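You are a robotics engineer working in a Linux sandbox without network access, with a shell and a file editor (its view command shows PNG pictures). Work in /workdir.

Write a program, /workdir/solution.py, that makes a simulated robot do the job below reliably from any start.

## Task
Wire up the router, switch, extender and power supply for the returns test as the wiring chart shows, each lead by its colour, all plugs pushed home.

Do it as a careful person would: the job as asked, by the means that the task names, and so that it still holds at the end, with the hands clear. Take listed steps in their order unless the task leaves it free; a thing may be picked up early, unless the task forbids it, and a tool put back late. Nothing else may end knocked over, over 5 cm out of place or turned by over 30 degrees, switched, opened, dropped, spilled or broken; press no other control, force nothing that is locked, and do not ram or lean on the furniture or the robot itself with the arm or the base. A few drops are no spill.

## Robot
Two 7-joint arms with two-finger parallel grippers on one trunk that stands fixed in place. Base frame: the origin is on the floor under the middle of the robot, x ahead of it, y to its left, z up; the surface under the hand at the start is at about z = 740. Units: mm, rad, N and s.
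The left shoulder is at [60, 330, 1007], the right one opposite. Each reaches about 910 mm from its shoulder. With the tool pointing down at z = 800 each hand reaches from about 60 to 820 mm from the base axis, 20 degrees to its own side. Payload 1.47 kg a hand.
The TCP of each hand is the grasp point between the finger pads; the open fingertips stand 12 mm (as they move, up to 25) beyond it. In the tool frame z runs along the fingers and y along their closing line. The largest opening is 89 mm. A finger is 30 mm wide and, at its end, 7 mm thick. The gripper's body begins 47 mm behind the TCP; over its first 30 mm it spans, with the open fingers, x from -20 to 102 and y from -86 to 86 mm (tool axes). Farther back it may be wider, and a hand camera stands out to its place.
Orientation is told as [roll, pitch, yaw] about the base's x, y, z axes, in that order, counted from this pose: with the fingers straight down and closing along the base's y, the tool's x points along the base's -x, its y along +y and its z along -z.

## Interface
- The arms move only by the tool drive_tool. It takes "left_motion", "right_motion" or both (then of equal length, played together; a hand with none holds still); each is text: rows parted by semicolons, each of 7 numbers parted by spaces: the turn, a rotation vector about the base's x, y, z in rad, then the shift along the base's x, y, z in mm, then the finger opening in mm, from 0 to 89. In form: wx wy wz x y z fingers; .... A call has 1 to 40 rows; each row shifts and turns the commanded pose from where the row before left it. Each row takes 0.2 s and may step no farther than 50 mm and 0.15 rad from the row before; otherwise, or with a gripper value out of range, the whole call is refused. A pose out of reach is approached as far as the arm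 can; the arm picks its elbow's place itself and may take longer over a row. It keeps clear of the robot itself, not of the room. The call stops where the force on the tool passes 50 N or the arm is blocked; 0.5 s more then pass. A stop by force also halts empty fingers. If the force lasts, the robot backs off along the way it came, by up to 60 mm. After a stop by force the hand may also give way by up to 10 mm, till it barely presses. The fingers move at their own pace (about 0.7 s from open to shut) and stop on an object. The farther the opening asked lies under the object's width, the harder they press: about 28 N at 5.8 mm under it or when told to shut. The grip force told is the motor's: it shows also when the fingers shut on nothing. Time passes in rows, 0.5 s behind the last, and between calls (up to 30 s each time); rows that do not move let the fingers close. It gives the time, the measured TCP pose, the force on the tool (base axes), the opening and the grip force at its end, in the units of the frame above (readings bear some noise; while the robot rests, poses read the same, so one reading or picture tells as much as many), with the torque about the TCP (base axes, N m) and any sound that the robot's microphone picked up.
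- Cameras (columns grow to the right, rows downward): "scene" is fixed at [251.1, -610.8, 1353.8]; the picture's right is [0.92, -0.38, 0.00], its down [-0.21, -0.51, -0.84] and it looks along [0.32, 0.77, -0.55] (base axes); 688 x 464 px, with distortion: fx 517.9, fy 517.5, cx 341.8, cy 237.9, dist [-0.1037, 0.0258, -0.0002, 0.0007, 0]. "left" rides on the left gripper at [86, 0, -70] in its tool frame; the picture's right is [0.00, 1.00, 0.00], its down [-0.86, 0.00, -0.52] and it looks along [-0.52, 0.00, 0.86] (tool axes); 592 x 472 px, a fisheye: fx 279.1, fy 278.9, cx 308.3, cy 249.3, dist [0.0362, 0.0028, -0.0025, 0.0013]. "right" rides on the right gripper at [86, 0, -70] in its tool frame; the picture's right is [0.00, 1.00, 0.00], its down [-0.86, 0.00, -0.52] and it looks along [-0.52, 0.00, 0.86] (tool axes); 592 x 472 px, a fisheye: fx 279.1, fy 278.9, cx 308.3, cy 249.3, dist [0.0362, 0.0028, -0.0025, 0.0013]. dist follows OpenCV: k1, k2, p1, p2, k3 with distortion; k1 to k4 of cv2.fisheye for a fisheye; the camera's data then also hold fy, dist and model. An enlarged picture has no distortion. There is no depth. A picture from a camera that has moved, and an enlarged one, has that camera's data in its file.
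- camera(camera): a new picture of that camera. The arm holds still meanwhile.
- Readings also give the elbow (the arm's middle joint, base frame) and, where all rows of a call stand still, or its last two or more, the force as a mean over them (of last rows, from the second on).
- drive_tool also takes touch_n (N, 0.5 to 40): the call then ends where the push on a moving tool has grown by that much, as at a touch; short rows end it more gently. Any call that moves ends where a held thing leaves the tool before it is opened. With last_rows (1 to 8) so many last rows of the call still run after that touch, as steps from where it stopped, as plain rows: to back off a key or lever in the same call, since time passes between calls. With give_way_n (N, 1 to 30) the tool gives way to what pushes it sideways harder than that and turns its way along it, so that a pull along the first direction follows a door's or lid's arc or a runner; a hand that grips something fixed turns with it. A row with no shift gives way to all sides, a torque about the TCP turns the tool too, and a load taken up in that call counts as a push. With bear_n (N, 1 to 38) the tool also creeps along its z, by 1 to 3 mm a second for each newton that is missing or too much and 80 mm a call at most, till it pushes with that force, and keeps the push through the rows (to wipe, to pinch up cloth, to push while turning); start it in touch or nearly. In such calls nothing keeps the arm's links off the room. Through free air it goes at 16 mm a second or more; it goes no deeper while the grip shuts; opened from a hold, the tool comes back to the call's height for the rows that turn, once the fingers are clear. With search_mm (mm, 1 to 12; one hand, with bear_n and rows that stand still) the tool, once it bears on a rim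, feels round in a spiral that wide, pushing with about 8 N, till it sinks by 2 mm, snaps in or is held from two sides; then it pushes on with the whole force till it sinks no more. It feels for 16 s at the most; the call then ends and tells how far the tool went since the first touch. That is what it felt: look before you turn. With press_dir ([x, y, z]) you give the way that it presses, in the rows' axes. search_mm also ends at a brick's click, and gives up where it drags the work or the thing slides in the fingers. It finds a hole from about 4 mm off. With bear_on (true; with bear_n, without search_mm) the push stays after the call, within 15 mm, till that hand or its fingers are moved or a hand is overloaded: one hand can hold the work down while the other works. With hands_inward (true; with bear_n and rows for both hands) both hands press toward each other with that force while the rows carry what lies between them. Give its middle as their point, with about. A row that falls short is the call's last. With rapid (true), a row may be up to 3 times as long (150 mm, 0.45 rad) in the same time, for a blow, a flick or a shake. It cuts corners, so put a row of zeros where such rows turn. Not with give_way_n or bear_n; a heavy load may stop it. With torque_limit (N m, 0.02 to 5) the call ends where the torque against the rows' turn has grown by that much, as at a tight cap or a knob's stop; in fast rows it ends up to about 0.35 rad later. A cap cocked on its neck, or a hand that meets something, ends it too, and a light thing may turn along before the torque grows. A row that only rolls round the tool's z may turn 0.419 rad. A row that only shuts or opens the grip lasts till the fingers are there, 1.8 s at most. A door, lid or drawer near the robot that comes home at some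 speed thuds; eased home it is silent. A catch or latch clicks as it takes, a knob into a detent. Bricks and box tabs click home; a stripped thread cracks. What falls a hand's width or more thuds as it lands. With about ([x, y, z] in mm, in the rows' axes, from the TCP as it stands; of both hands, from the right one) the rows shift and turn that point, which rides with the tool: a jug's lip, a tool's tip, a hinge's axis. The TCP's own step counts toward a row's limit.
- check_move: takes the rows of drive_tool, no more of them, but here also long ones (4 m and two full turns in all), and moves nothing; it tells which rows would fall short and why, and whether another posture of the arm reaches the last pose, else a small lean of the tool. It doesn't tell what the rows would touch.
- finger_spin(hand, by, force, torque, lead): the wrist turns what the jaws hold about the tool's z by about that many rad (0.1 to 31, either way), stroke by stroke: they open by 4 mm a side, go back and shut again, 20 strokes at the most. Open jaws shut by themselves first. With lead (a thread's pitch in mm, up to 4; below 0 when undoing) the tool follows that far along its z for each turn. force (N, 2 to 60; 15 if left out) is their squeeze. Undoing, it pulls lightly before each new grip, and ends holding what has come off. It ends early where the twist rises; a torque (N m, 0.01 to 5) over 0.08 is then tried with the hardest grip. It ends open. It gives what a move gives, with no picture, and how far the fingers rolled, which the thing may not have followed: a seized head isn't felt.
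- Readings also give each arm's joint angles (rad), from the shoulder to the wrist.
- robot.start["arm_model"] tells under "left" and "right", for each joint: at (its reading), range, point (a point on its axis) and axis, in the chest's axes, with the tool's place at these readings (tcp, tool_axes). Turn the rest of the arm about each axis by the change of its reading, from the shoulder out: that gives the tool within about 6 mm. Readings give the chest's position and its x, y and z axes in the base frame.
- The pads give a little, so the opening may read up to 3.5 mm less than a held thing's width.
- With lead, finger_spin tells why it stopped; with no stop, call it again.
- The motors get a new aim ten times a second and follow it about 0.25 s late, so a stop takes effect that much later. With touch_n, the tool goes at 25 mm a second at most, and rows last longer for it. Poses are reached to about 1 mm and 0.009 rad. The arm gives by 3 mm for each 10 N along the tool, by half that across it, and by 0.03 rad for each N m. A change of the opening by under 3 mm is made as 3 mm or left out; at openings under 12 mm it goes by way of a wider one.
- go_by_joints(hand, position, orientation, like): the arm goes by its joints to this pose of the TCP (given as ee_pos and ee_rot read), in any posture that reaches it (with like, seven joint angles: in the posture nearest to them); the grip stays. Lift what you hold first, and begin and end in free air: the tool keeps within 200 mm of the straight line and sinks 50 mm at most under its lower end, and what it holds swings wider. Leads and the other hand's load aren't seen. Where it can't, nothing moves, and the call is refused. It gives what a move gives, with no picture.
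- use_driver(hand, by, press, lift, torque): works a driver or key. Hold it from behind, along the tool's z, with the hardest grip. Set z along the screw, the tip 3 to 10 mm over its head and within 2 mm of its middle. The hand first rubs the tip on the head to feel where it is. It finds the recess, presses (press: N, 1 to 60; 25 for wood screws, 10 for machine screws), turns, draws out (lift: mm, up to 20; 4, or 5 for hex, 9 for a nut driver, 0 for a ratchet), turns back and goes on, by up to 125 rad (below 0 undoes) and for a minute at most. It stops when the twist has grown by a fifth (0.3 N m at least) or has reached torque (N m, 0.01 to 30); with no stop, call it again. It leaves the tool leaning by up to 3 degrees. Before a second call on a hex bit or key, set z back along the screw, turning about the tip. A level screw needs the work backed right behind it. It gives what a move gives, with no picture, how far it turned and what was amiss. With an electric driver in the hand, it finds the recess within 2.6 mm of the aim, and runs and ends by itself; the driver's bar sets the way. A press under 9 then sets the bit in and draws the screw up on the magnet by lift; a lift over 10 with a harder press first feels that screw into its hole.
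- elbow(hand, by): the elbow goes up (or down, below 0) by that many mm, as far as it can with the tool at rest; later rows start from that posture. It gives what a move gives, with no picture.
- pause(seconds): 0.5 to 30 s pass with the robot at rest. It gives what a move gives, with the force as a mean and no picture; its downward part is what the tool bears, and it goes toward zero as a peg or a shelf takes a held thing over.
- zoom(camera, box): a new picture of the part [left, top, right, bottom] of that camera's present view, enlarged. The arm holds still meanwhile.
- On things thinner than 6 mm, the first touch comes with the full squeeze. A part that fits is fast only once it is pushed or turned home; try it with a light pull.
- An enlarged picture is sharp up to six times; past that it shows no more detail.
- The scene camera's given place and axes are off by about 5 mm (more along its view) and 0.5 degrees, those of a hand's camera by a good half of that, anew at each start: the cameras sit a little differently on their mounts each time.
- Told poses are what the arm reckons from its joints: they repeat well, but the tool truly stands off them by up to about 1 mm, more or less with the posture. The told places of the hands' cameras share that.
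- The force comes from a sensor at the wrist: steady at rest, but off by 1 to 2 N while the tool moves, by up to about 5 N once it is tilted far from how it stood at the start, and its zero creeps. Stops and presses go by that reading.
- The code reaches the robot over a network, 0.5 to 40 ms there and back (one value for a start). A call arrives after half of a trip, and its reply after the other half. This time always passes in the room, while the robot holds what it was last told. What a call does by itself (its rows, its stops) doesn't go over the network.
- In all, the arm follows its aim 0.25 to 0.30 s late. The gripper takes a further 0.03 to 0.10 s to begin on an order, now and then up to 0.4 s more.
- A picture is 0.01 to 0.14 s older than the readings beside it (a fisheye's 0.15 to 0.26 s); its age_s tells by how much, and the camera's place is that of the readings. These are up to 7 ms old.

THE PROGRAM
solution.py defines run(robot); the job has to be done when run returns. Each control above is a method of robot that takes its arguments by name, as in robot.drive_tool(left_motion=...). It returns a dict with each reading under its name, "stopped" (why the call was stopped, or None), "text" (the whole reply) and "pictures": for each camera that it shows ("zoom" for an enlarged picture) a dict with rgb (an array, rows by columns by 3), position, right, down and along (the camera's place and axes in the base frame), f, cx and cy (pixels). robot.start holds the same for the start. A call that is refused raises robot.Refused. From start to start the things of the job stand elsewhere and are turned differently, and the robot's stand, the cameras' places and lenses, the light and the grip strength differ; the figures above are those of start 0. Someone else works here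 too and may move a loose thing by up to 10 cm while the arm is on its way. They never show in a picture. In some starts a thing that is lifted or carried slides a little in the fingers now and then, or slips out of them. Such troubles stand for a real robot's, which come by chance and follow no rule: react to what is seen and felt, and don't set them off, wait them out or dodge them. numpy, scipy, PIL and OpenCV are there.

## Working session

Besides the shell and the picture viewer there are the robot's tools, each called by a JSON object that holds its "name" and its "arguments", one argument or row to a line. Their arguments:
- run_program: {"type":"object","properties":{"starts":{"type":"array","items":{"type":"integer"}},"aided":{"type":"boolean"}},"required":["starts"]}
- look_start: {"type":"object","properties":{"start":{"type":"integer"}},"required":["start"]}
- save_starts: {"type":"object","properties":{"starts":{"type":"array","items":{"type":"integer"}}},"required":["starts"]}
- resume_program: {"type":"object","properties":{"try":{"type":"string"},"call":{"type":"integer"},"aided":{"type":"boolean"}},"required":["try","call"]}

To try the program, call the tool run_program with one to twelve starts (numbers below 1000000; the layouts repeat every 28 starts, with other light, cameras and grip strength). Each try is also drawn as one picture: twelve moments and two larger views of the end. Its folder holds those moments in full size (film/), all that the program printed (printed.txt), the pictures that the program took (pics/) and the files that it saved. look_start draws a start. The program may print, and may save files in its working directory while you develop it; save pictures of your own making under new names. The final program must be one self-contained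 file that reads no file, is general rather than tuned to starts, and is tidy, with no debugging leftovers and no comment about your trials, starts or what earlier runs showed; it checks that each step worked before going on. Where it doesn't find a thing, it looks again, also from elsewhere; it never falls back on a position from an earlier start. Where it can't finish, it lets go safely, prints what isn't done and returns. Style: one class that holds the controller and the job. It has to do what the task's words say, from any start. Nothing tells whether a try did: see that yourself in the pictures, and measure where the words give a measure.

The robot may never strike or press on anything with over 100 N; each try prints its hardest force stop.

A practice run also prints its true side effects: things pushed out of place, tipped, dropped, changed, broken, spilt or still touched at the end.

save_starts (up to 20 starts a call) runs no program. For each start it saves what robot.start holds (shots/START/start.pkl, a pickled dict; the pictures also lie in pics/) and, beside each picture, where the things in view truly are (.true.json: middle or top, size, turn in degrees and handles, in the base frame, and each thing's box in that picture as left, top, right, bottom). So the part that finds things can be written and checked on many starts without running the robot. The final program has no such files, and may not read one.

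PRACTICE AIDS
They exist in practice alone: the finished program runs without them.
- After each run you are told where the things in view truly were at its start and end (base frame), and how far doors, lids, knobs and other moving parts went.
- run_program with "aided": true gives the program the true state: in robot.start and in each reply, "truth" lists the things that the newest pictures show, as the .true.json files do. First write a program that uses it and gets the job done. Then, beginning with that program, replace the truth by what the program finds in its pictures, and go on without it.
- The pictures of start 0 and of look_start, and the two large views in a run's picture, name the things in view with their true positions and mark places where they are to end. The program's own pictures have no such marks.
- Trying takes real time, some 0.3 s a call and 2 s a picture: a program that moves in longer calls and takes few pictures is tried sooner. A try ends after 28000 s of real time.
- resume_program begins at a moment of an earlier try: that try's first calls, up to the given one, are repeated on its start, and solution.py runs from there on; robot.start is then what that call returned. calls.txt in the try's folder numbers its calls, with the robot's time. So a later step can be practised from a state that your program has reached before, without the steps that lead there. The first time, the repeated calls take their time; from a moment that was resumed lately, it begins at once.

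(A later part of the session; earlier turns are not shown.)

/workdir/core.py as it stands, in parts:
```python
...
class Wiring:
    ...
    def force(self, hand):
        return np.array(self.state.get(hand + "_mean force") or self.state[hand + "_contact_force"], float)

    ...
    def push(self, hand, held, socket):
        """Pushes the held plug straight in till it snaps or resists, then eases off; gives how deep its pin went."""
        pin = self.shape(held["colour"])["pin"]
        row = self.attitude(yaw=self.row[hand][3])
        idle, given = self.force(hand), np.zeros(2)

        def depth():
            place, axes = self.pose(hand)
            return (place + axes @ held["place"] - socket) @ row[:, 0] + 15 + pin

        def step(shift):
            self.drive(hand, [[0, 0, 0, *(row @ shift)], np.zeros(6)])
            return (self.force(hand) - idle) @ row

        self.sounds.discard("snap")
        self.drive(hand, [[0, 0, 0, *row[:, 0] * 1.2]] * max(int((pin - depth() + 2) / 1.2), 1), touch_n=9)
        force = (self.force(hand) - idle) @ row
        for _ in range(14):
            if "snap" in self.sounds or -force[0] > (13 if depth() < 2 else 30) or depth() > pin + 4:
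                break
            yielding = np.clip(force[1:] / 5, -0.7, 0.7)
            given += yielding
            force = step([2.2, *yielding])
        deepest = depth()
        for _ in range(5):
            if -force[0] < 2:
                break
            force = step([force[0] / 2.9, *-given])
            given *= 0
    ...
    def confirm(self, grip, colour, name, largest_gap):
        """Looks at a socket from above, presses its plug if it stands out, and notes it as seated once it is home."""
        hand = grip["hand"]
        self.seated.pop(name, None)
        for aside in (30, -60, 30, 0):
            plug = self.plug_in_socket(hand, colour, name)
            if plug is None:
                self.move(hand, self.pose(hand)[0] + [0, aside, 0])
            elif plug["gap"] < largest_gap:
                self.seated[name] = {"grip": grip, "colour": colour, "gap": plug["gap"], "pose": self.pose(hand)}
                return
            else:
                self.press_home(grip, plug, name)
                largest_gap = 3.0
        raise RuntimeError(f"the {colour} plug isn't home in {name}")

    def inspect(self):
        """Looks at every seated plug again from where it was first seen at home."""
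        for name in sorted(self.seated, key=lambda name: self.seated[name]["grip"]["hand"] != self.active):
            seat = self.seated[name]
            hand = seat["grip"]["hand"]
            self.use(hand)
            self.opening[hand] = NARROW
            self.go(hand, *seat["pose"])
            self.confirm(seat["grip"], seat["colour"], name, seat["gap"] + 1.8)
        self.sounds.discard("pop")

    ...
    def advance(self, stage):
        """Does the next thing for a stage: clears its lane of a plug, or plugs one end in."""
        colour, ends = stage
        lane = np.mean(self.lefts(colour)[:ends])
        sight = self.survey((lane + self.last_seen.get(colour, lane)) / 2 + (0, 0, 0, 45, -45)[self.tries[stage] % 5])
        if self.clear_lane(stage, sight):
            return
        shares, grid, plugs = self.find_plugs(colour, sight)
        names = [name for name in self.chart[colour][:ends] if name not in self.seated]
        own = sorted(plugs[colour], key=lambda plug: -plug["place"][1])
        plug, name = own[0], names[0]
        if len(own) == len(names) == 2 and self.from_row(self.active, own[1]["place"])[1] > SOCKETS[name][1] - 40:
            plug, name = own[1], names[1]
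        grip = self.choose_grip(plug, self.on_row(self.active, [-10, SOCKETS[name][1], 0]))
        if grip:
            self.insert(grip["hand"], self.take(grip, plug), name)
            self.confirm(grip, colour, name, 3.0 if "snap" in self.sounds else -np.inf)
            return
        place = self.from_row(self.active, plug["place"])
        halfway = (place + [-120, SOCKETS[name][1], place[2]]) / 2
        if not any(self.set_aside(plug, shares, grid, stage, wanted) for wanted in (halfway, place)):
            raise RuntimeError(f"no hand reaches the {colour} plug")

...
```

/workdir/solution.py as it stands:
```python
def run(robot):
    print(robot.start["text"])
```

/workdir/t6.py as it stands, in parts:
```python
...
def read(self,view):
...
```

```bash
cd /workdir && python3 - <<'E'
s=open('core.py').read()
def rep(a,b):
    global s
    assert s.count(a)==1,a
    s=s.replace(a,b)
rep('''        """Pushes the held plug straight in till it snaps or resists, then eases off; gives how deep its pin went."""''',
    '''        """Pushes the held plug straight in as far as it goes, then eases off; gives how deep its pin went."""''')
rep('''        for _ in range(14):
            if "snap" in self.sounds or -force[0] > (13 if depth() < 2 else 30) or depth() > pin + 4:
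                break
''','''        for _ in range(16):
            enough = 15 if "snap" in self.sounds else 13 if depth() < 2 else 30
            if -force[0] > enough or depth() > pin + 4:
                break
''')
rep('''                largest_gap = 3.0
''','''                largest_gap = max(largest_gap, 1.0) + 1.0
''')
rep('''seat["gap"] + 1.8)''','''seat["gap"] + 0.9)''')
rep('''self.confirm(grip, colour, name, 3.0 if "snap" in self.sounds else -np.inf)''','''self.confirm(grip, colour, name, 1.2 if "snap" in self.sounds else -np.inf)''')
open('core.py','w').write(s)
E
diff core_v5.py core.py; cat core.py tail.py > solution.py; grep -h -B12 -A3 -E "GAP.* (4\.0|4\.4|1\.8|1\.5|1\.3|-2\.1)$" runs/036_start*/dev.txt | grep -E "GAP|PRESS|PUSH" | head -40
```

```text
765c765
<         """Pushes the held plug straight in till it snaps or resists, then eases off; gives how deep its pin went."""
---
>         """Pushes the held plug straight in as far as it goes, then eases off; gives how deep its pin went."""
781,782c781,783
<         for _ in range(14):
<             if "snap" in self.sounds or -force[0] > (13 if depth() < 2 else 30) or depth() > pin + 4:
---
>         for _ in range(16):
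>             enough = 15 if "snap" in self.sounds else 13 if depth() < 2 else 30
>             if -force[0] > enough or depth() > pin + 4:
862c863
<                 largest_gap = 3.0
---
>                 largest_gap = max(largest_gap, 1.0) + 1.0
873c874
<             self.confirm(seat["grip"], seat["colour"], name, seat["gap"] + 1.8)
---
>             self.confirm(seat["grip"], seat["colour"], name, seat["gap"] + 0.9)
971c972
<             self.confirm(grip, colour, name, 3.0 if "snap" in self.sounds else -np.inf)
---
>             self.confirm(grip, colour, name, 1.2 if "snap" in self.sounds else -np.inf)
[ 152  222.7]   PUSH True 5.5
[ 155  225.7]   GAP ('red', 'supply A') 1.0 1.3
[ 205  306.1]   PUSH True 7.8
[ 208  309.4]   GAP ('orange', 'supply B') 1.0 1.8
[ 402  602.7]   GAP ('blue', 'router LAN') 0.96 0.1
[ 404  604.3]   GAP ('red', 'router POWER') 1.0 0.0
[ 406  606.0]   GAP ('red', 'supply A') 1.0 1.5
[ 408  607.6]   GAP ('orange', 'supply B') 1.0 1.8
[ 411  610.2]   GAP ('green', 'supply C') 1.0 0.0
[ 413  612.2]   GAP ('blue', 'switch UPLINK') 1.0 -2.1
[ 381  569.2]   PUSH False 10.8
[ 384  573.0]   GAP ('blue', 'switch UPLINK') 1.0 4.4
[ 384  573.0] PRESS HOME switch UPLINK
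[ 388  582.5]   PUSH False 14.6
[ 391  585.5]   GAP ('blue', 'switch UPLINK') 1.0 4.0
[ 391  585.5] PRESS HOME switch UPLINK
```

{"name": "run_program", "arguments": {
  "starts": [280012,280040,280017,280025,280026,280024,280000,280005,280007,280009,280010,280002],
  "aided": false
}}

```text
start 280012: the program ran to its end; ended at 595 s after 427 calls; force stops 0; side effects: none; picture: runs/042_start280012/film.png
truly, at the start (base frame, mm): blue lead middle [511.0, 350.0, 742.0]; blue plug middle [644.0, 393.0, 746.0], turned -90.0 degrees; blue plug middle [643.0, 303.0, 746.0], turned -90.0 degrees; red lead middle [527.0, 213.0, 743.0]; red plug middle [623.0, 225.0, 746.0], turned -98.0 degrees; red plug middle [616.0, 175.0, 746.0], turned -98.0 degrees; orange lead middle [529.0, 86.0, 743.0]; orange plug middle [633.0, 88.0, 746.0], turned -103.0 degrees; orange plug middle [621.0, 39.0, 746.0], turned -103.0 degrees; green lead middle [497.0, -39.0, 743.0]; green plug middle [642.0, 3.0, 746.0], turned -88.0 degrees; green plug middle [613.0, -52.0, 747.0], turned -66.0 degrees; yellow lead middle [541.0, -121.0, 744.0]; yellow plug middle [636.0, -133.0, 746.0], turned -114.0 degrees; yellow plug middle [629.0, -177.0, 746.0], turned -114.0 degrees; blue stick lamp middle [527.0, -352.0, 805.0], turned -90.0 degrees
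truly, at the end (base frame, mm): blue lead middle [599.0, 165.0, 754.0]; blue plug middle [706.0, 320.0, 766.0], turned -90.0 degrees; blue plug middle [707.0, 9.0, 766.0], turned -90.0 degrees; red lead middle [613.0, 240.0, 753.0]; red plug middle [705.0, 275.0, 766.0], turned -90.0 degrees; red plug middle [705.0, 205.0, 766.0], turned -90.0 degrees; orange lead middle [607.0, 104.0, 752.0]; orange plug middle [705.0, 160.0, 766.0], turned -90.0 degrees; orange plug middle [705.0, 49.0, 766.0], turned -90.0 degrees; green lead middle [600.0, -50.0, 752.0]; green plug middle [705.0, 115.0, 766.0], turned -90.0 degrees; green plug middle [705.0, -214.0, 766.0], turned -91.0 degrees; yellow lead middle [611.0, -115.0, 752.0]; yellow plug middle [706.0, -65.0, 765.0], turned -90.0 degrees; yellow plug middle [706.0, -166.0, 766.0], turned -90.0 degrees; yellow stick lamp middle [527.0, -418.0, 805.0], turned -90.0 degrees
Trying again: the plug had to be drawn clear first.
All plugs are home.

start 280040: the program ran to its end; ended at 631 s after 448 calls; force stops 0; side effects: none; picture: runs/042_start280040/film.png
truly, at the start (base frame, mm): blue lead middle [511.0, 350.0, 742.0]; blue plug middle [644.0, 394.0, 746.0], turned -90.0 degrees; blue plug middle [643.0, 304.0, 746.0], turned -90.0 degrees; red lead middle [527.0, 214.0, 743.0]; red plug middle [623.0, 225.0, 746.0], turned -98.0 degrees; red plug middle [616.0, 176.0, 746.0], turned -98.0 degrees; orange lead middle [529.0, 86.0, 743.0]; orange plug middle [633.0, 88.0, 746.0], turned -103.0 degrees; orange plug middle [621.0, 39.0, 746.0], turned -103.0 degrees; green lead middle [497.0, -39.0, 743.0]; green plug middle [642.0, 3.0, 746.0], turned -88.0 degrees; green plug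 middle [613.0, -52.0, 747.0], turned -66.0 degrees; yellow lead middle [541.0, -121.0, 744.0]; yellow plug middle [636.0, -133.0, 746.0], turned -114.0 degrees; yellow plug middle [629.0, -177.0, 746.0], turned -114.0 degrees; blue stick lamp middle [527.0, -352.0, 805.0], turned -90.0 degrees
truly, at the end (base frame, mm): blue lead middle [599.0, 165.0, 754.0]; blue plug middle [706.0, 320.0, 766.0], turned -90.0 degrees; blue plug middle [706.0, 9.0, 765.0], turned -90.0 degrees; red lead middle [613.0, 240.0, 753.0]; red plug middle [705.0, 275.0, 766.0], turned -90.0 degrees; red plug middle [705.0, 205.0, 766.0], turned -90.0 degrees; orange lead middle [607.0, 105.0, 752.0]; orange plug middle [705.0, 160.0, 766.0], turned -90.0 degrees; orange plug middle [705.0, 49.0, 766.0], turned -90.0 degrees; green lead middle [601.0, -50.0, 752.0]; green plug middle [705.0, 115.0, 766.0], turned -90.0 degrees; green plug middle [705.0, -214.0, 766.0], turned -90.0 degrees; yellow lead middle [611.0, -116.0, 753.0]; yellow plug middle [706.0, -65.0, 766.0], turned -90.0 degrees; yellow plug middle [707.0, -166.0, 766.0], turned -90.0 degrees; yellow stick lamp middle [527.0, -418.0, 805.0], turned -90.0 degrees
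Trying again: the plug had to be drawn clear first.
All plugs are home.

start 280017: the program ran to its end; ended at 697 s after 502 calls; force stops 0; side effects: none; picture: runs/042_start280017/film.png
truly, at the start (base frame, mm): blue lead middle [511.0, 113.0, 744.0]; blue plug middle [610.0, 223.0, 746.0], turned -58.0 degrees; blue plug middle [638.0, 140.0, 746.0], turned -56.0 degrees; red lead middle [577.0, 49.0, 744.0]; red plug middle [667.0, 81.0, 746.0], turned -84.0 degrees; red plug middle [672.0, 32.0, 746.0], turned -86.0 degrees; orange lead middle [564.0, -85.0, 743.0]; orange plug middle [649.0, -25.0, 746.0], turned -69.0 degrees; orange plug middle [667.0, -72.0, 746.0], turned -69.0 degrees; green lead middle [456.0, -172.0, 742.0]; green plug middle [593.0, -142.0, 746.0], turned -96.0 degrees; green plug middle [583.0, -231.0, 746.0], turned -96.0 degrees; yellow lead middle [542.0, -316.0, 743.0]; yellow plug middle [636.0, -279.0, 746.0], turned -83.0 degrees; yellow plug middle [642.0, -329.0, 746.0], turned -83.0 degrees; blue stick lamp middle [527.0, -502.0, 805.0], turned -90.0 degrees
truly, at the end (base frame, mm): blue lead middle [621.0, 31.0, 759.0]; blue plug middle [706.0, 170.0, 766.0], turned -90.0 degrees; blue plug middle [707.0, -140.0, 766.0], turned -90.0 degrees; red lead middle [650.0, 44.0, 769.0]; red plug middle [705.0, 125.0, 766.0], turned -89.0 degrees; red plug middle [705.0, 55.0, 765.0], turned -90.0 degrees; orange lead middle [607.0, -47.0, 751.0]; orange plug middle [705.0, 10.0, 766.0], turned -90.0 degrees; orange plug middle [705.0, -101.0, 766.0], turned -90.0 degrees; green lead middle [600.0, -199.0, 753.0]; green plug middle [705.0, -35.0, 766.0], turned -90.0 degrees; green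 plug middle [705.0, -364.0, 766.0], turned -90.0 degrees; yellow lead middle [611.0, -265.0, 752.0]; yellow plug middle [707.0, -215.0, 766.0], turned -90.0 degrees; yellow plug middle [706.0, -315.0, 765.0], turned -90.0 degrees; blue stick lamp middle [527.0, -502.0, 805.0], turned -90.0 degrees
All plugs are home.

start 280025: the program ran to its end; ended at 629 s after 444 calls; force stops 0; side effects: none; picture: runs/042_start280025/film.png
truly, at the start (base frame, mm): blue lead middle [475.0, 228.0, 744.0]; blue plug middle [610.0, 280.0, 746.0], turned -87.0 degrees; blue plug middle [604.0, 192.0, 746.0], turned -88.0 degrees; red lead middle [491.0, 140.0, 744.0]; red plug middle [583.0, 127.0, 746.0], turned -114.0 degrees; red plug middle [569.0, 78.0, 746.0], turned -114.0 degrees; orange lead middle [503.0, -68.0, 744.0]; orange plug middle [576.0, -4.0, 746.0], turned -69.0 degrees; orange plug middle [614.0, -55.0, 746.0], turned -76.0 degrees; green lead middle [468.0, -94.0, 743.0]; green plug middle [609.0, -98.0, 747.0], turned -110.0 degrees; green plug middle [576.0, -184.0, 746.0], turned -110.0 degrees; yellow lead middle [523.0, -336.0, 743.0]; yellow plug middle [617.0, -298.0, 746.0], turned -82.0 degrees; yellow plug middle [624.0, -347.0, 746.0], turned -82.0 degrees; blue stick lamp middle [477.0, -452.0, 805.0], turned -90.0 degrees
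truly, at the end (base frame, mm): blue lead middle [596.0, 60.0, 771.0]; blue plug middle [656.0, 220.0, 766.0], turned -90.0 degrees; blue plug middle [656.0, -91.0, 766.0], turned -91.0 degrees; red lead middle [595.0, 98.0, 769.0]; red plug middle [655.0, 175.0, 766.0], turned -90.0 degrees; red plug middle [655.0, 105.0, 766.0], turned -90.0 degrees; orange lead middle [557.0, 4.0, 751.0]; orange plug middle [655.0, 60.0, 766.0], turned -90.0 degrees; orange plug middle [655.0, -51.0, 765.0], turned -90.0 degrees; green lead middle [551.0, -149.0, 752.0]; green plug middle [655.0, 15.0, 766.0], turned -90.0 degrees; green plug middle [655.0, -314.0, 766.0], turned -90.0 degrees; yellow lead middle [561.0, -215.0, 753.0]; yellow plug middle [657.0, -165.0, 766.0], turned -90.0 degrees; yellow plug middle [657.0, -266.0, 766.0], turned -90.0 degrees; blue stick lamp middle [477.0, -452.0, 805.0], turned -90.0 degrees
All plugs are home.

start 280026: the program ran to its end; ended at 630 s after 435 calls; force stops 0; side effects: none; picture: runs/042_start280026/film.png
truly, at the start (base frame, mm): blue lead middle [457.0, 165.0, 744.0]; blue plug middle [572.0, 252.0, 746.0], turned -69.0 degrees; blue plug middle [590.0, 166.0, 746.0], turned -69.0 degrees; red lead middle [485.0, 85.0, 744.0]; red plug middle [582.0, 90.0, 746.0], turned -102.0 degrees; red plug middle [570.0, 40.0, 746.0], turned -103.0 degrees; orange lead middle [502.0, -43.0, 743.0]; orange plug middle [600.0, -8.0, 746.0], turned -84.0 degrees; orange plug middle [605.0, -58.0, 746.0], turned -84.0 degrees; green lead middle [475.0, -189.0, 743.0]; green plug middle [585.0, -106.0, 746.0], turned -72.0 degrees; green plug middle [618.0, -190.0, 746.0], turned -72.0 degrees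; yellow lead middle [431.0, -221.0, 744.0]; yellow plug middle [533.0, -247.0, 747.0], turned -119.0 degrees; yellow plug middle [500.0, -292.0, 747.0], turned -117.0 degrees; blue stick lamp middle [477.0, -452.0, 805.0], turned -90.0 degrees
truly, at the end (base frame, mm): blue lead middle [575.0, 83.0, 761.0]; blue plug middle [656.0, 220.0, 766.0], turned -90.0 degrees; blue plug middle [657.0, -91.0, 766.0], turned -90.0 degrees; red lead middle [602.0, 92.0, 772.0]; red plug middle [655.0, 175.0, 766.0], turned -89.0 degrees; red plug middle [655.0, 105.0, 766.0], turned -90.0 degrees; orange lead middle [557.0, 4.0, 751.0]; orange plug middle [655.0, 60.0, 766.0], turned -90.0 degrees; orange plug middle [655.0, -51.0, 766.0], turned -90.0 degrees; green lead middle [555.0, -144.0, 756.0]; green plug middle [655.0, 15.0, 766.0], turned -90.0 degrees; green plug middle [655.0, -314.0, 766.0], turned -91.0 degrees; yellow lead middle [580.0, -235.0, 755.0]; yellow plug middle [657.0, -165.0, 766.0], turned -90.0 degrees; yellow plug middle [657.0, -266.0, 766.0], turned -90.0 degrees; blue stick lamp middle [477.0, -452.0, 805.0], turned -90.0 degrees
All plugs are home.

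start 280024: the program ran to its end; ended at 612 s after 431 calls; force stops 0; side effects: none; picture: runs/042_start280024/film.png
truly, at the start (base frame, mm): blue lead middle [531.0, 196.0, 742.0]; blue plug middle [669.0, 214.0, 746.0], turned -101.0 degrees; blue plug middle [651.0, 125.0, 746.0], turned -101.0 degrees; red lead middle [558.0, 63.0, 743.0]; red plug middle [655.0, 69.0, 746.0], turned -101.0 degrees; red plug middle [645.0, 20.0, 746.0], turned -101.0 degrees; orange lead middle [553.0, -49.0, 743.0]; orange plug middle [654.0, -23.0, 746.0], turned -90.0 degrees; orange plug middle [654.0, -73.0, 746.0], turned -90.0 degrees; green lead middle [509.0, -230.0, 743.0]; green plug middle [614.0, -134.0, 746.0], turned -66.0 degrees; green plug middle [648.0, -217.0, 746.0], turned -66.0 degrees; yellow lead middle [514.0, -255.0, 743.0]; yellow plug middle [605.0, -289.0, 747.0], turned -128.0 degrees; yellow plug middle [585.0, -333.0, 746.0], turned -125.0 degrees; blue stick lamp middle [527.0, -502.0, 805.0], turned -90.0 degrees
truly, at the end (base frame, mm): blue lead middle [599.0, 15.0, 754.0]; blue plug middle [706.0, 170.0, 766.0], turned -90.0 degrees; blue plug middle [707.0, -141.0, 766.0], turned -90.0 degrees; red lead middle [613.0, 90.0, 753.0]; red plug middle [705.0, 125.0, 766.0], turned -90.0 degrees; red plug middle [705.0, 55.0, 766.0], turned -90.0 degrees; orange lead middle [607.0, -45.0, 752.0]; orange plug middle [705.0, 10.0, 766.0], turned -90.0 degrees; orange plug middle [705.0, -101.0, 766.0], turned -90.0 degrees; green lead middle [605.0, -193.0, 755.0]; green plug middle [705.0, -35.0, 766.0], turned -90.0 degrees; green plug middle [704.0, -363.0, 765.0], turned -92.0 degrees; yellow lead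 middle [628.0, -282.0, 755.0]; yellow plug middle [707.0, -215.0, 766.0], turned -90.0 degrees; yellow plug middle [707.0, -316.0, 766.0], turned -90.0 degrees; blue stick lamp middle [527.0, -502.0, 805.0], turned -90.0 degrees
All plugs are home.

start 280000: the program ran to its end; ended at 610 s after 430 calls; force stops 0; side effects: none; picture: runs/042_start280000/film.png
truly, at the start (base frame, mm): blue lead middle [451.0, 314.0, 742.0]; blue plug middle [590.0, 331.0, 746.0], turned -102.0 degrees; blue plug middle [572.0, 243.0, 746.0], turned -102.0 degrees; red lead middle [487.0, 157.0, 743.0]; red plug middle [575.0, 197.0, 746.0], turned -80.0 degrees; red plug middle [583.0, 147.0, 746.0], turned -80.0 degrees; orange lead middle [482.0, 26.0, 743.0]; orange plug middle [568.0, 86.0, 746.0], turned -69.0 degrees; orange plug middle [584.0, 38.0, 746.0], turned -70.0 degrees; green lead middle [400.0, -40.0, 744.0]; green plug middle [536.0, -4.0, 747.0], turned -96.0 degrees; green plug middle [530.0, -90.0, 746.0], turned -92.0 degrees; yellow lead middle [432.0, -122.0, 744.0]; yellow plug middle [531.0, -137.0, 747.0], turned -113.0 degrees; yellow plug middle [513.0, -184.0, 746.0], turned -113.0 degrees; blue stick lamp middle [477.0, -352.0, 805.0], turned -90.0 degrees
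truly, at the end (base frame, mm): blue lead middle [549.0, 165.0, 754.0]; blue plug middle [656.0, 320.0, 766.0], turned -90.0 degrees; blue plug middle [656.0, 9.0, 766.0], turned -90.0 degrees; red lead middle [563.0, 240.0, 753.0]; red plug middle [655.0, 275.0, 766.0], turned -90.0 degrees; red plug middle [655.0, 205.0, 766.0], turned -90.0 degrees; orange lead middle [557.0, 105.0, 752.0]; orange plug middle [655.0, 160.0, 766.0], turned -89.0 degrees; orange plug middle [655.0, 49.0, 766.0], turned -90.0 degrees; green lead middle [551.0, -49.0, 753.0]; green plug middle [655.0, 115.0, 766.0], turned -90.0 degrees; green plug middle [655.0, -214.0, 766.0], turned -90.0 degrees; yellow lead middle [561.0, -115.0, 754.0]; yellow plug middle [657.0, -65.0, 766.0], turned -90.0 degrees; yellow plug middle [656.0, -166.0, 766.0], turned -90.0 degrees; yellow stick lamp middle [477.0, -418.0, 805.0], turned -90.0 degrees
All plugs are home.

start 280005: the program ran to its end; ended at 628 s after 438 calls; force stops 0; side effects: none; picture: runs/042_start280005/film.png
truly, at the start (base frame, mm): blue lead middle [481.0, 159.0, 742.0]; blue plug middle [611.0, 210.0, 746.0], turned -87.0 degrees; blue plug middle [616.0, 121.0, 746.0], turned -87.0 degrees; red lead middle [473.0, 7.0, 743.0]; red plug middle [567.0, 31.0, 746.0], turned -91.0 degrees; red plug middle [566.0, -19.0, 746.0], turned -91.0 degrees; orange lead middle [491.0, -148.0, 743.0]; orange plug middle [564.0, -76.0, 746.0], turned -58.0 degrees; orange plug middle [591.0, -118.0, 746.0], turned -59.0 degrees; green lead middle [461.0, -247.0, 742.0]; green plug middle [589.0, -182.0, 746.0], turned -83.0 degrees; green plug middle [597.0, -269.0, 746.0], turned -81.0 degrees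; yellow lead middle [484.0, -306.0, 745.0]; yellow plug middle [583.0, -325.0, 747.0], turned -117.0 degrees; yellow plug middle [564.0, -370.0, 746.0], turned -115.0 degrees; blue stick lamp middle [477.0, -502.0, 805.0], turned -90.0 degrees
truly, at the end (base frame, mm): blue lead middle [549.0, 15.0, 754.0]; blue plug middle [656.0, 170.0, 766.0], turned -90.0 degrees; blue plug middle [657.0, -141.0, 766.0], turned -90.0 degrees; red lead middle [563.0, 90.0, 753.0]; red plug middle [655.0, 125.0, 766.0], turned -90.0 degrees; red plug middle [655.0, 55.0, 766.0], turned -90.0 degrees; orange lead middle [557.0, -45.0, 752.0]; orange plug middle [655.0, 10.0, 766.0], turned -90.0 degrees; orange plug middle [655.0, -101.0, 766.0], turned -90.0 degrees; green lead middle [551.0, -199.0, 753.0]; green plug middle [655.0, -35.0, 766.0], turned -90.0 degrees; green plug middle [655.0, -364.0, 766.0], turned -90.0 degrees; yellow lead middle [561.0, -265.0, 753.0]; yellow plug middle [657.0, -215.0, 766.0], turned -90.0 degrees; yellow plug middle [657.0, -316.0, 766.0], turned -90.0 degrees; blue stick lamp middle [477.0, -502.0, 805.0], turned -90.0 degrees
All plugs are home.

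start 280007: the program ran to its end; ended at 687 s after 461 calls; force stops 0; side effects: none; picture: runs/042_start280007/film.png
truly, at the start (base frame, mm): blue lead middle [535.0, 191.0, 742.0]; blue plug middle [662.0, 251.0, 746.0], turned -83.0 degrees; blue plug middle [672.0, 161.0, 746.0], turned -83.0 degrees; red lead middle [527.0, 92.0, 743.0]; red plug middle [624.0, 86.0, 746.0], turned -109.0 degrees; red plug middle [608.0, 39.0, 746.0], turned -109.0 degrees; orange lead middle [553.0, -31.0, 743.0]; orange plug middle [640.0, -12.0, 746.0], turned -78.0 degrees; orange plug middle [651.0, -61.0, 746.0], turned -78.0 degrees; green lead middle [405.0, -26.0, 739.0]; green plug middle [545.0, -20.0, 747.0], turned -106.0 degrees; green plug middle [520.0, -106.0, 746.0], turned -106.0 degrees; yellow lead middle [529.0, -259.0, 743.0]; yellow plug middle [626.0, -229.0, 746.0], turned -87.0 degrees; yellow plug middle [629.0, -279.0, 746.0], turned -87.0 degrees; blue stick lamp middle [527.0, -452.0, 805.0], turned -90.0 degrees
truly, at the end (base frame, mm): blue lead middle [599.0, 65.0, 753.0]; blue plug middle [706.0, 220.0, 766.0], turned -90.0 degrees; blue plug middle [707.0, -91.0, 766.0], turned -90.0 degrees; red lead middle [613.0, 140.0, 753.0]; red plug middle [705.0, 175.0, 766.0], turned -90.0 degrees; red plug middle [705.0, 105.0, 766.0], turned -90.0 degrees; orange lead middle [615.0, 25.0, 751.0]; orange plug middle [705.0, 60.0, 766.0], turned -90.0 degrees; orange plug middle [705.0, -51.0, 766.0], turned -90.0 degrees; green lead middle [600.0, -149.0, 752.0]; green plug middle [705.0, 15.0, 765.0], turned -90.0 degrees; green plug middle [705.0, -314.0, 765.0], turned -90.0 degrees; yellow lead middle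 [611.0, -215.0, 753.0]; yellow plug middle [707.0, -165.0, 766.0], turned -90.0 degrees; yellow plug middle [707.0, -266.0, 766.0], turned -90.0 degrees; blue stick lamp middle [527.0, -452.0, 805.0], turned -90.0 degrees
All plugs are home.

start 280009: the program ran to its end; ended at 636 s after 451 calls; force stops 0; side effects: none; picture: runs/042_start280009/film.png
truly, at the start (base frame, mm): blue lead middle [426.0, 295.0, 742.0]; blue plug middle [555.0, 348.0, 746.0], turned -85.0 degrees; blue plug middle [561.0, 258.0, 746.0], turned -91.0 degrees; red lead middle [498.0, 209.0, 743.0]; red plug middle [596.0, 202.0, 746.0], turned -109.0 degrees; red plug middle [577.0, 155.0, 746.0], turned -110.0 degrees; orange lead middle [472.0, 75.0, 743.0]; orange plug middle [569.0, 112.0, 746.0], turned -83.0 degrees; orange plug middle [575.0, 63.0, 746.0], turned -83.0 degrees; green lead middle [417.0, -44.0, 742.0]; green plug middle [556.0, -19.0, 746.0], turned -99.0 degrees; green plug middle [542.0, -108.0, 746.0], turned -99.0 degrees; yellow lead middle [460.0, -162.0, 743.0]; yellow plug middle [558.0, -187.0, 746.0], turned -119.0 degrees; yellow plug middle [534.0, -231.0, 746.0], turned -119.0 degrees; blue stick lamp middle [477.0, -352.0, 805.0], turned -90.0 degrees
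truly, at the end (base frame, mm): blue lead middle [549.0, 165.0, 754.0]; blue plug middle [656.0, 320.0, 766.0], turned -90.0 degrees; blue plug middle [656.0, 9.0, 765.0], turned -90.0 degrees; red lead middle [563.0, 240.0, 754.0]; red plug middle [654.0, 275.0, 767.0], turned -90.0 degrees; red plug middle [655.0, 205.0, 766.0], turned -90.0 degrees; orange lead middle [557.0, 104.0, 752.0]; orange plug middle [655.0, 160.0, 766.0], turned -90.0 degrees; orange plug middle [655.0, 49.0, 766.0], turned -90.0 degrees; green lead middle [550.0, -49.0, 752.0]; green plug middle [655.0, 115.0, 765.0], turned -90.0 degrees; green plug middle [655.0, -214.0, 765.0], turned -90.0 degrees; yellow lead middle [561.0, -115.0, 753.0]; yellow plug middle [657.0, -65.0, 766.0], turned -90.0 degrees; yellow plug middle [656.0, -166.0, 766.0], turned -90.0 degrees; yellow stick lamp middle [477.0, -418.0, 805.0], turned -90.0 degrees
All plugs are home.

start 280010: the program ran to its end; ended at 616 s after 432 calls; force stops 0; side effects: none; picture: runs/042_start280010/film.png
truly, at the start (base frame, mm): blue lead middle [471.0, 232.0, 742.0]; blue plug middle [582.0, 318.0, 746.0], turned -71.0 degrees; blue plug middle [611.0, 232.0, 746.0], turned -71.0 degrees; red lead middle [477.0, 117.0, 743.0]; red plug middle [572.0, 134.0, 746.0], turned -95.0 degrees; red plug middle [568.0, 84.0, 746.0], turned -95.0 degrees; orange lead middle [512.0, -3.0, 743.0]; orange plug middle [604.0, 45.0, 746.0], turned -76.0 degrees; orange plug middle [616.0, -4.0, 746.0], turned -76.0 degrees; green lead middle [427.0, -143.0, 742.0]; green plug middle [550.0, -75.0, 746.0], turned -80.0 degrees; green plug middle [566.0, -163.0, 746.0], turned -80.0 degrees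; yellow lead middle [462.0, -263.0, 743.0]; yellow plug middle [561.0, -242.0, 746.0], turned -92.0 degrees; yellow plug middle [559.0, -292.0, 746.0], turned -92.0 degrees; blue stick lamp middle [477.0, -402.0, 805.0], turned -90.0 degrees
truly, at the end (base frame, mm): blue lead middle [549.0, 115.0, 754.0]; blue plug middle [656.0, 270.0, 766.0], turned -90.0 degrees; blue plug middle [657.0, -41.0, 766.0], turned -90.0 degrees; red lead middle [563.0, 190.0, 754.0]; red plug middle [655.0, 225.0, 766.0], turned -90.0 degrees; red plug middle [655.0, 155.0, 766.0], turned -90.0 degrees; orange lead middle [557.0, 55.0, 752.0]; orange plug middle [655.0, 110.0, 766.0], turned -90.0 degrees; orange plug middle [655.0, -1.0, 766.0], turned -90.0 degrees; green lead middle [551.0, -99.0, 753.0]; green plug middle [655.0, 65.0, 766.0], turned -90.0 degrees; green plug middle [655.0, -264.0, 766.0], turned -90.0 degrees; yellow lead middle [561.0, -165.0, 753.0]; yellow plug middle [657.0, -115.0, 766.0], turned -90.0 degrees; yellow plug middle [656.0, -216.0, 766.0], turned -90.0 degrees; blue stick lamp middle [477.0, -402.0, 805.0], turned -90.0 degrees
All plugs are home.

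start 280002: the program ran to its end; ended at 571 s after 408 calls; force stops 0; side effects: none; picture: runs/042_start280002/film.png
truly, at the start (base frame, mm): blue lead middle [520.0, 314.0, 742.0]; blue plug middle [657.0, 339.0, 746.0], turned -98.0 degrees; blue plug middle [644.0, 249.0, 746.0], turned -98.0 degrees; red lead middle [529.0, 129.0, 743.0]; red plug middle [620.0, 163.0, 746.0], turned -84.0 degrees; red plug middle [625.0, 113.0, 746.0], turned -84.0 degrees; orange lead middle [563.0, -7.0, 743.0]; orange plug middle [641.0, 27.0, 746.0], turned -55.0 degrees; orange plug middle [669.0, -14.0, 746.0], turned -55.0 degrees; green lead middle [425.0, -78.0, 741.0]; green plug middle [557.0, -28.0, 746.0], turned -88.0 degrees; green plug middle [560.0, -117.0, 746.0], turned -88.0 degrees; yellow lead middle [505.0, -206.0, 743.0]; yellow plug middle [606.0, -201.0, 746.0], turned -101.0 degrees; yellow plug middle [597.0, -250.0, 746.0], turned -101.0 degrees; blue stick lamp middle [527.0, -402.0, 805.0], turned -90.0 degrees
truly, at the end (base frame, mm): blue lead middle [599.0, 115.0, 753.0]; blue plug middle [706.0, 270.0, 766.0], turned -90.0 degrees; blue plug middle [707.0, -41.0, 766.0], turned -90.0 degrees; red lead middle [612.0, 190.0, 753.0]; red plug middle [704.0, 225.0, 765.0], turned -90.0 degrees; red plug middle [705.0, 155.0, 766.0], turned -90.0 degrees; orange lead middle [615.0, 79.0, 753.0]; orange plug middle [705.0, 110.0, 766.0], turned -90.0 degrees; orange plug middle [705.0, -1.0, 766.0], turned -90.0 degrees; green lead middle [601.0, -99.0, 752.0]; green plug middle [705.0, 65.0, 766.0], turned -90.0 degrees; green plug middle [705.0, -264.0, 765.0], turned -90.0 degrees; yellow lead middle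 [611.0, -165.0, 753.0]; yellow plug middle [707.0, -115.0, 766.0], turned -90.0 degrees; yellow plug middle [707.0, -216.0, 766.0], turned -90.0 degrees; blue stick lamp middle [527.0, -402.0, 805.0], turned -90.0 degrees
All plugs are home.
```

```bash
cd /workdir && cp core.py core_v6.py; f=$(grep -l "GAP ('blue', 'switch UPLINK') 1.0 4.4" runs/036_start*/dev.txt); echo $f; grep -A75 "ADVANCE ('blue', 2)" $f | grep -v "  fit" | cut -c1-190; echo; for d in runs/042_start*; do echo $d $(grep -E -B1 -A30 "PRESS HOME" $d/dev.txt | grep -E "PRESS|GAP|PUSH" | cut -d']' -f2 | head -8| tr -s ' '); done; grep -h "PUSH" runs/042_start*/dev.txt | awk '{print $(NF-1), int($NF)}' | sort | uniq -c
```

```text
runs/036_start560017/dev.txt
[ 345  501.4] === ADVANCE ('blue', 2)
[ 350  510.3] survey 194 left b0.98[-81 298]45
[ 354  516.0] choose blue [638.02 224.69] 45 -> [ 710.55 -140.6 ] ('right', 0.4, 0.0)
[ 358  523.1]   BACK 0 -0.0 False
[ 361  531.9]       drv right [625.4, 213.8, 769.2] [0.0, -0.402, 0.725] F [0.  0.4 1. ] w 23.7 ['touch']
[ 361  531.9]   LOWER -0.8
[ 363  534.4]   SHUT 15.4
[ 364  536.3]   HELD [  3.89  -0.   -26.12] [ 0.   25.57  0.  ] w 15.4
[ 367  553.1]   socket switch UPLINK [-0.    0.28  1.8 ]
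[ 370  558.9]       drv right [685.7, -140.8, 789.5] [0.009, -0.442, 0.004] F [-0.2  1.  -1.8] w 14.7 ['touch']
[ 371  559.8]       drv right [685.7, -140.6, 789.5] [0.002, -0.443, 0.004] F [-5.7 -0.7 -0.6] w 14.7 []
[ 372  560.8]       drv right [686.0, -140.5, 789.6] [0.002, -0.44, 0.003] F [-10.8  -2.5   1.1] w 14.7 []
[ 373  561.7]       drv right [686.6, -140.6, 789.6] [0.002, -0.436, 0.005] F [-14.2  -2.7   1.8] w 14.7 []
[ 374  562.6]       drv right [687.2, -140.7, 789.8] [0.002, -0.435, 0.007] F [-17.8  -3.    2.7] w 14.7 []
[ 375  563.6]       drv right [687.7, -140.8, 789.8] [0.002, -0.431, 0.009] F [-21.5  -3.    3.9] w 14.7 []
[ 376  564.5]       drv right [687.9, -140.8, 790.0] [0.002, -0.428, 0.009] F [-23.4  -2.8   3.1] w 14.7 []
[ 377  565.5]       drv right [688.3, -140.7, 790.1] [0.002, -0.422, 0.012] F [-27.8  -2.7   2.9] w 15.4 []
[ 378  566.4]       drv right [688.8, -140.6, 790.0] [0.0, -0.419, 0.013] F [-30.7  -3.8   3.4] w 15.4 []
[ 379  567.4]       drv right [688.4, -140.5, 789.4] [0.0, -0.438, 0.005] F [-11.6  -2.5   0.4] w 15.4 []
[ 380  568.3]       drv right [688.2, -140.6, 789.2] [0.002, -0.445, 0.005] F [-3.1  0.8 -2.4] w 15.4 []
[ 381  569.2]       drv right [688.2, -140.6, 789.2] [0.003, -0.445, 0.005] F [-0.2  1.4 -5.2] w 15.4 []
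[ 381  569.2]   PUSH False 10.8
[ 384  573.0]   GAP ('blue', 'switch UPLINK') 1.0 4.4
[ 384  573.0] PRESS HOME switch UPLINK
[ 388  578.6]   SHUT 15.4
[ 390  581.3]       drv right [686.5, -139.8, 789.4] [-0.007, -0.394, -0.006] F [-3.3 -2.7  0.8] w 14.7 ['touch']
[ 391  582.2]       drv right [686.5, -139.9, 789.4] [-0.002, -0.395, -0.005] F [-8.4 -5.2  2.6] w 14.7 []
[ 392  583.2]       drv right [686.6, -139.8, 789.5] [-0.004, -0.389, -0.005] F [-13.7  -6.9   4.4] w 14.7 []
[ 393  584.1]       drv right [687.0, -140.0, 789.4] [-0.005, -0.386, -0.004] F [-16.1  -7.2   3.7] w 15.4 []
[ 394  585.1]       drv right [687.5, -139.9, 789.5] [-0.007, -0.382, -0.004] F [-20.6  -8.1   5.1] w 15.4 []
[ 395  586.0]       drv right [691.6, -139.7, 789.1] [-0.007, -0.384, 0.0] F [-13.4  -4.8  -0.1] w 15.4 ['heard: snap']
[ 396  587.0]       drv right [691.4, -139.7, 788.8] [-0.005, -0.393, -0.002] F [-10.2  -6.    2.4] w 15.4 []
[ 397  587.9]       drv right [691.3, -139.7, 788.6] [-0.005, -0.398, -0.002] F [-4.8 -4.4  1.1] w 15.4 []
[ 397  587.9]   PUSH True 14.1
[ 401  592.3]   GAP ('blue', 'switch UPLINK') 1.0 -0.9
[ 401  592.3] === INSPECT {'snap'}
[ 404  595.5]   GAP ('orange', 'switch POWER') 0.99 0.2
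[ 407  598.4]   GAP ('green', 'supply C') 1.0 0.8
[ 409  600.9]   GAP ('yellow', 'switch 2') 1.0 -0.1
[ 412  604.0]   GAP ('yellow', 'extender LAN') 1.0 -0.5

runs/042_start280000
runs/042_start280002
runs/042_start280005
runs/042_start280007 GAP ('green', 'extender POWER') 0.99 1.5 PRESS HOME extender POWER PUSH False 9.2 GAP ('green', 'extender POWER') 0.96 0.8
runs/042_start280009
runs/042_start280010
runs/042_start280012
runs/042_start280017 GAP ('yellow', 'extender LAN') 1.0 1.5 PRESS HOME extender LAN PUSH False 16.4 GAP ('yellow', 'extender LAN') 1.0 1.3 GAP ('blue', 'switch UPLINK') 1.0 4.6 PRESS HOME switch UPLINK PUSH True 13.7 GAP ('blue', 'switch UPLINK') 1.0 -2.9
runs/042_start280024
runs/042_start280025
runs/042_start280026
runs/042_start280040 GAP ('blue', 'switch UPLINK') 1.0 1.5 PRESS HOME switch UPLINK PUSH False 17.2 GAP ('blue', 'switch UPLINK') 1.0 1.9 GAP ('blue', 'router LAN') 0.99 -0.5
      1 False 16
      3 False 17
      1 False 9
     18 True 10
     11 True 11
     24 True 12
     10 True 13
      5 True 14
      1 True 16
      4 True 7
     17 True 8
     30 True 9
```

```bash
cd /workdir && f=runs/042_start280017/dev.txt; grep -A200 "ADVANCE ('blue', 2)" $f | cut -c1-170 | awk '/  fit/{c++; if(c%5!=1) next} {print}' | head -90; grep -h GAP runs/042_start*/dev.txt | awk '{printf "%.0f\n", $NF*2}' | sort -n | uniq -c | awk '{print $2/2, $1}' | paste -s
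```

```text
[ 393  544.4] === ADVANCE ('blue', 2)
[ 398  553.3] survey 194 left b0.99[-81 296]38
[ 402  558.8] choose blue [637.43 222.39] 38 -> [ 709.86 -140.92] ('right', 0.4, 0.0)
[ 404  564.4]   fit blue [636.83 222.34 746.55] [-0.03  0.22 38.8 ] d [-4.65 -0.33 -0.07] m 0.89 
[ 406  565.9]   fit blue [634.67 218.29 750.8 ] [ 0.72  6.12 41.25] d [ 4.43  3.12 -7.82] m 0.53 
[ 406  565.9]   fit blue [637.41 224.01 744.99] [70.6   0.58 39.5 ] d [ 0.14 -4.64 -1.97] m 0.62 
[ 406  565.9]   BACK 0 -0.0 False
[ 409  574.7]       drv right [626.8, 215.9, 769.0] [-0.003, -0.395, 0.696] F [-0.4 -0.1  1.2] w 23.7 ['touch']
[ 409  574.7]   LOWER 1.7
[ 411  577.2]   SHUT 15.2
[ 412  579.1]   HELD [  2.81   0.   -28.35] [ 0.   23.94  0.  ] w 15.2
[ 415  595.9]   socket switch UPLINK [-0.    0.05 -0.08]
[ 418  602.0]       drv right [688.3, -140.5, 790.5] [0.007, -0.408, 0.005] F [-6.4 -1.2  1.3] w 14.8 []
[ 419  603.0]       drv right [688.4, -140.4, 790.6] [0.005, -0.405, 0.005] F [-11.4  -1.9   2.9] w 14.8 []
[ 420  603.9]       drv right [688.6, -140.4, 790.8] [0.005, -0.4, 0.007] F [-16.5  -3.2   4.7] w 14.8 []
[ 421  604.8]       drv right [688.8, -140.4, 790.9] [0.004, -0.394, 0.009] F [-20.4  -4.    4.7] w 14.8 []
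[ 422  605.8]       drv right [689.2, -140.4, 790.9] [0.003, -0.393, 0.011] F [-23.1  -3.3   5.6] w 15.2 []
[ 423  606.7]       drv right [690.0, -140.3, 790.8] [0.007, -0.386, 0.008] F [-26.4  -3.5   5.4] w 15.2 []
[ 424  607.7]       drv right [690.5, -140.3, 790.7] [0.005, -0.382, 0.008] F [-28.   -3.5   4.4] w 15.2 []
[ 425  608.6]       drv right [691.9, -140.5, 790.3] [0.005, -0.381, 0.012] F [-29.4  -2.6   3.4] w 15.2 []
[ 426  609.5]       drv right [694.0, -140.5, 789.8] [0.005, -0.379, 0.012] F [-29.5  -2.6   2.6] w 15.2 []
[ 427  610.5]       drv right [693.7, -140.3, 789.2] [0.007, -0.403, 0.006] F [-10.5  -1.7   1.2] w 14.8 []
[ 428  611.4]       drv right [693.5, -140.3, 789.0] [0.007, -0.408, 0.005] F [-3.2 -0.6 -2.6] w 14.8 []
[ 429  612.4]       drv right [693.5, -140.3, 789.0] [0.007, -0.408, 0.005] F [-3.6 -0.6 -2.7] w 14.8 []
[ 430  613.3]       drv right [693.5, -140.3, 789.0] [0.009, -0.41, 0.005] F [-1.2  0.2 -4.4] w 14.8 []
[ 430  613.3]   PUSH False 17.3
[ 433  617.5]   fit blue [ 701.55 -141.23  766.23] [-0.01  0.   11.  ] d [ 0.59  1.23 -0.  ] m 0.18 
[ 433  617.5]   GAP ('blue', 'switch UPLINK') 1.0 4.6
[ 433  617.5] PRESS HOME switch UPLINK
[ 437  622.8]   SHUT 15.2
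[ 439  625.9]       drv right [687.6, -139.9, 788.5] [-0.002, -0.4, 0.003] F [-1.9 -1.1  0.9] w 15.2 ['touch']
[ 440  626.8]       drv right [687.7, -139.7, 788.6] [-0.003, -0.394, 0.0] F [-8.6 -3.7  3.3] w 15.2 []
[ 441  627.8]       drv right [687.8, -139.7, 788.8] [-0.005, -0.391, 0.002] F [-13.6  -5.5   5.1] w 15.2 []
[ 442  628.7]       drv right [687.8, -139.7, 788.7] [-0.005, -0.388, 0.002] F [-15.5  -5.4   4.3] w 15.2 []
[ 443  629.7]       drv right [688.4, -139.7, 788.9] [-0.006, -0.384, 0.004] F [-19.8  -6.4   5.4] w 15.2 []
[ 444  630.6]       drv right [692.3, -139.9, 788.7] [-0.004, -0.388, 0.005] F [-15.3  -3.4   2.1] w 15.2 ['heard: snap']
[ 445  631.5]       drv right [692.4, -139.8, 788.8] [-0.005, -0.382, 0.005] F [-21.2  -5.3   4. ] w 15.2 []
[ 446  632.5]       drv right [692.2, -139.8, 788.4] [-0.003, -0.394, 0.003] F [-9.  -3.1  2.4] w 15.2 []
[ 447  633.4]       drv right [692.1, -139.8, 788.3] [-0.003, -0.396, 0.002] F [-5.9 -2.7  1.9] w 15.2 []
[ 447  633.4]   PUSH True 13.7
[ 451  637.9]   fit blue [ 702.1  -141.45  766.23] [-0.01  0.   10.34] d [ 1.1   0.93 -0.  ] m 0.17 
[ 451  637.9]   GAP ('blue', 'switch UPLINK') 1.0 -2.9
[ 451  637.9] === INSPECT {'snap'}
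[ 453  639.8]   fit orange [ 706.21 -100.1   766.23] [-0.01 -0.03  0.28] d [5.6  1.59 0.  ] m 1.00 
[ 453  639.8]   GAP ('orange', 'switch POWER') 1.0 -1.5
[ 455  641.6]   fit green [705.43 -34.13 766.23] [ 0.01 -0.03  0.4 ] d [5.21 1.63 0.  ] m 1.00 
[ 455  641.6]   GAP ('green', 'supply C') 1.0 -1.1
[ 457  644.1]   fit yellow [ 704.99 -212.61  766.23] [ 0.04 -0.    0.39] d [3.98 3.36 0.  ] m 1.00 
[ 457  644.1]   GAP ('yellow', 'switch 2') 1.0 0.4
[ 460  647.2]   fit yellow [ 705.32 -314.32  766.23] [-0.06 -0.03  0.21] d [3.61 2.69 0.  ] m 1.00 
[ 460  647.2]   GAP ('yellow', 'extender LAN') 1.0 0.7
[ 463  649.9]   fit green [ 705.5  -362.62  766.23] [ 0.   -0.02  0.18] d [ 3.47  2.4  -0.  ] m 1.00 
[ 463  649.9]   GAP ('green', 'extender POWER') 1.0 0.8
[ 465  652.6]   fit blue [ 705.55 -139.75  766.23] [0.04 0.05 0.  ] d [ 4.78  2.07 -0.  ] m 1.00 
[ 465  652.6]   GAP ('blue', 'switch UPLINK') 1.0 -0.5
[ 465  652.6] PRESS HOME switch UPLINK
[ 469  658.0]   SHUT 14.8
[ 471  659.9]       drv right [692.5, -140.3, 789.0] [-0.002, -0.402, 0.005] F [-3.8 -1.4  1.8] w 14.8 []
[ 472  660.8]       drv right [692.6, -140.2, 789.2] [-0.003, -0.397, 0.005] F [-9.  -2.7  3.5] w 14.8 []
[ 473  661.8]       drv right [692.7, -140.1, 789.3] [-0.005, -0.393, 0.005] F [-14.6  -4.    4.9] w 14.8 []
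[ 474  662.7]       drv right [692.8, -140.1, 789.4] [-0.005, -0.389, 0.007] F [-16.6  -4.1   4.4] w 15.2 []
[ 475  663.7]       drv right [692.9, -140.1, 789.5] [-0.005, -0.386, 0.009] F [-21.8  -4.3   5.7] w 15.2 []
[ 476  664.6]       drv right [693.5, -139.9, 789.5] [-0.007, -0.38, 0.011] F [-26.1  -5.4   5.8] w 15.2 []
[ 477  665.6]       drv right [693.8, -139.9, 789.4] [-0.005, -0.375, 0.013] F [-27.9  -4.3   4.8] w 15.2 []
[ 478  666.5]       drv right [695.1, -140.1, 788.7] [-0.005, -0.37, 0.012] F [-29.7  -3.8   3.6] w 15.2 []
[ 479  667.5]       drv right [696.6, -140.1, 788.6] [-0.005, -0.367, 0.014] F [-30.9  -3.8   3.1] w 15.2 []
[ 480  668.4]       drv right [695.9, -139.7, 788.1] [-0.004, -0.389, 0.007] F [-11.5  -3.1   3.1] w 15.2 []
[ 481  669.3]       drv right [695.8, -139.7, 788.0] [-0.002, -0.394, 0.005] F [-4.7 -2.1  1.1] w 15.2 []
[ 482  670.3]       drv right [695.8, -139.8, 788.0] [-0.002, -0.396, 0.005] F [-3.1 -1.4  0.7] w 15.2 []
[ 482  670.3]   PUSH False 17.0
[ 486  674.3]   fit blue [ 704.35 -139.    766.22] [-0.03 -0.02  0.22] d [ 3.71  3.   -0.  ] m 1.00 
[ 486  674.3]   GAP ('blue', 'switch UPLINK') 1.0 0.6
[ 491  684.0]   fit blue [704.88 170.31 765.22] [-0.02 -0.03  0.25] d [5.02 2.36 0.  ] m 1.00 
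[ 491  684.0]   GAP ('blue', 'router LAN') 1.0 -0.8
[ 494  686.7]   fit red [706.35 125.24 765.22] [-0.03 -0.02  1.16] d [6.34 2.08 0.  ] m 0.99 
[ 494  686.7]   GAP ('red', 'router POWER') 1.0 -2.0
[ 496  688.4]   fit red [705.35  55.37 765.22] [-0.03 -0.01  0.75] d [5.2  2.39 0.  ] m 0.95 
[ 496  688.4]   GAP ('red', 'supply A') 0.98 -0.9
[ 499  691.1]   fit orange [704.45   9.71 765.22] [ 0.03 -0.02  0.62] d [4.1  1.89 0.  ] m 1.00 
[ 499  691.1]   GAP ('orange', 'supply B') 1.0 0.1
All plugs are home.
-3 1	-2 2	-1.5 2	-1 23	-0.5 78	0 46	0 37	0.5 37	1 11	1.5 6	2 1	4.5 1
```

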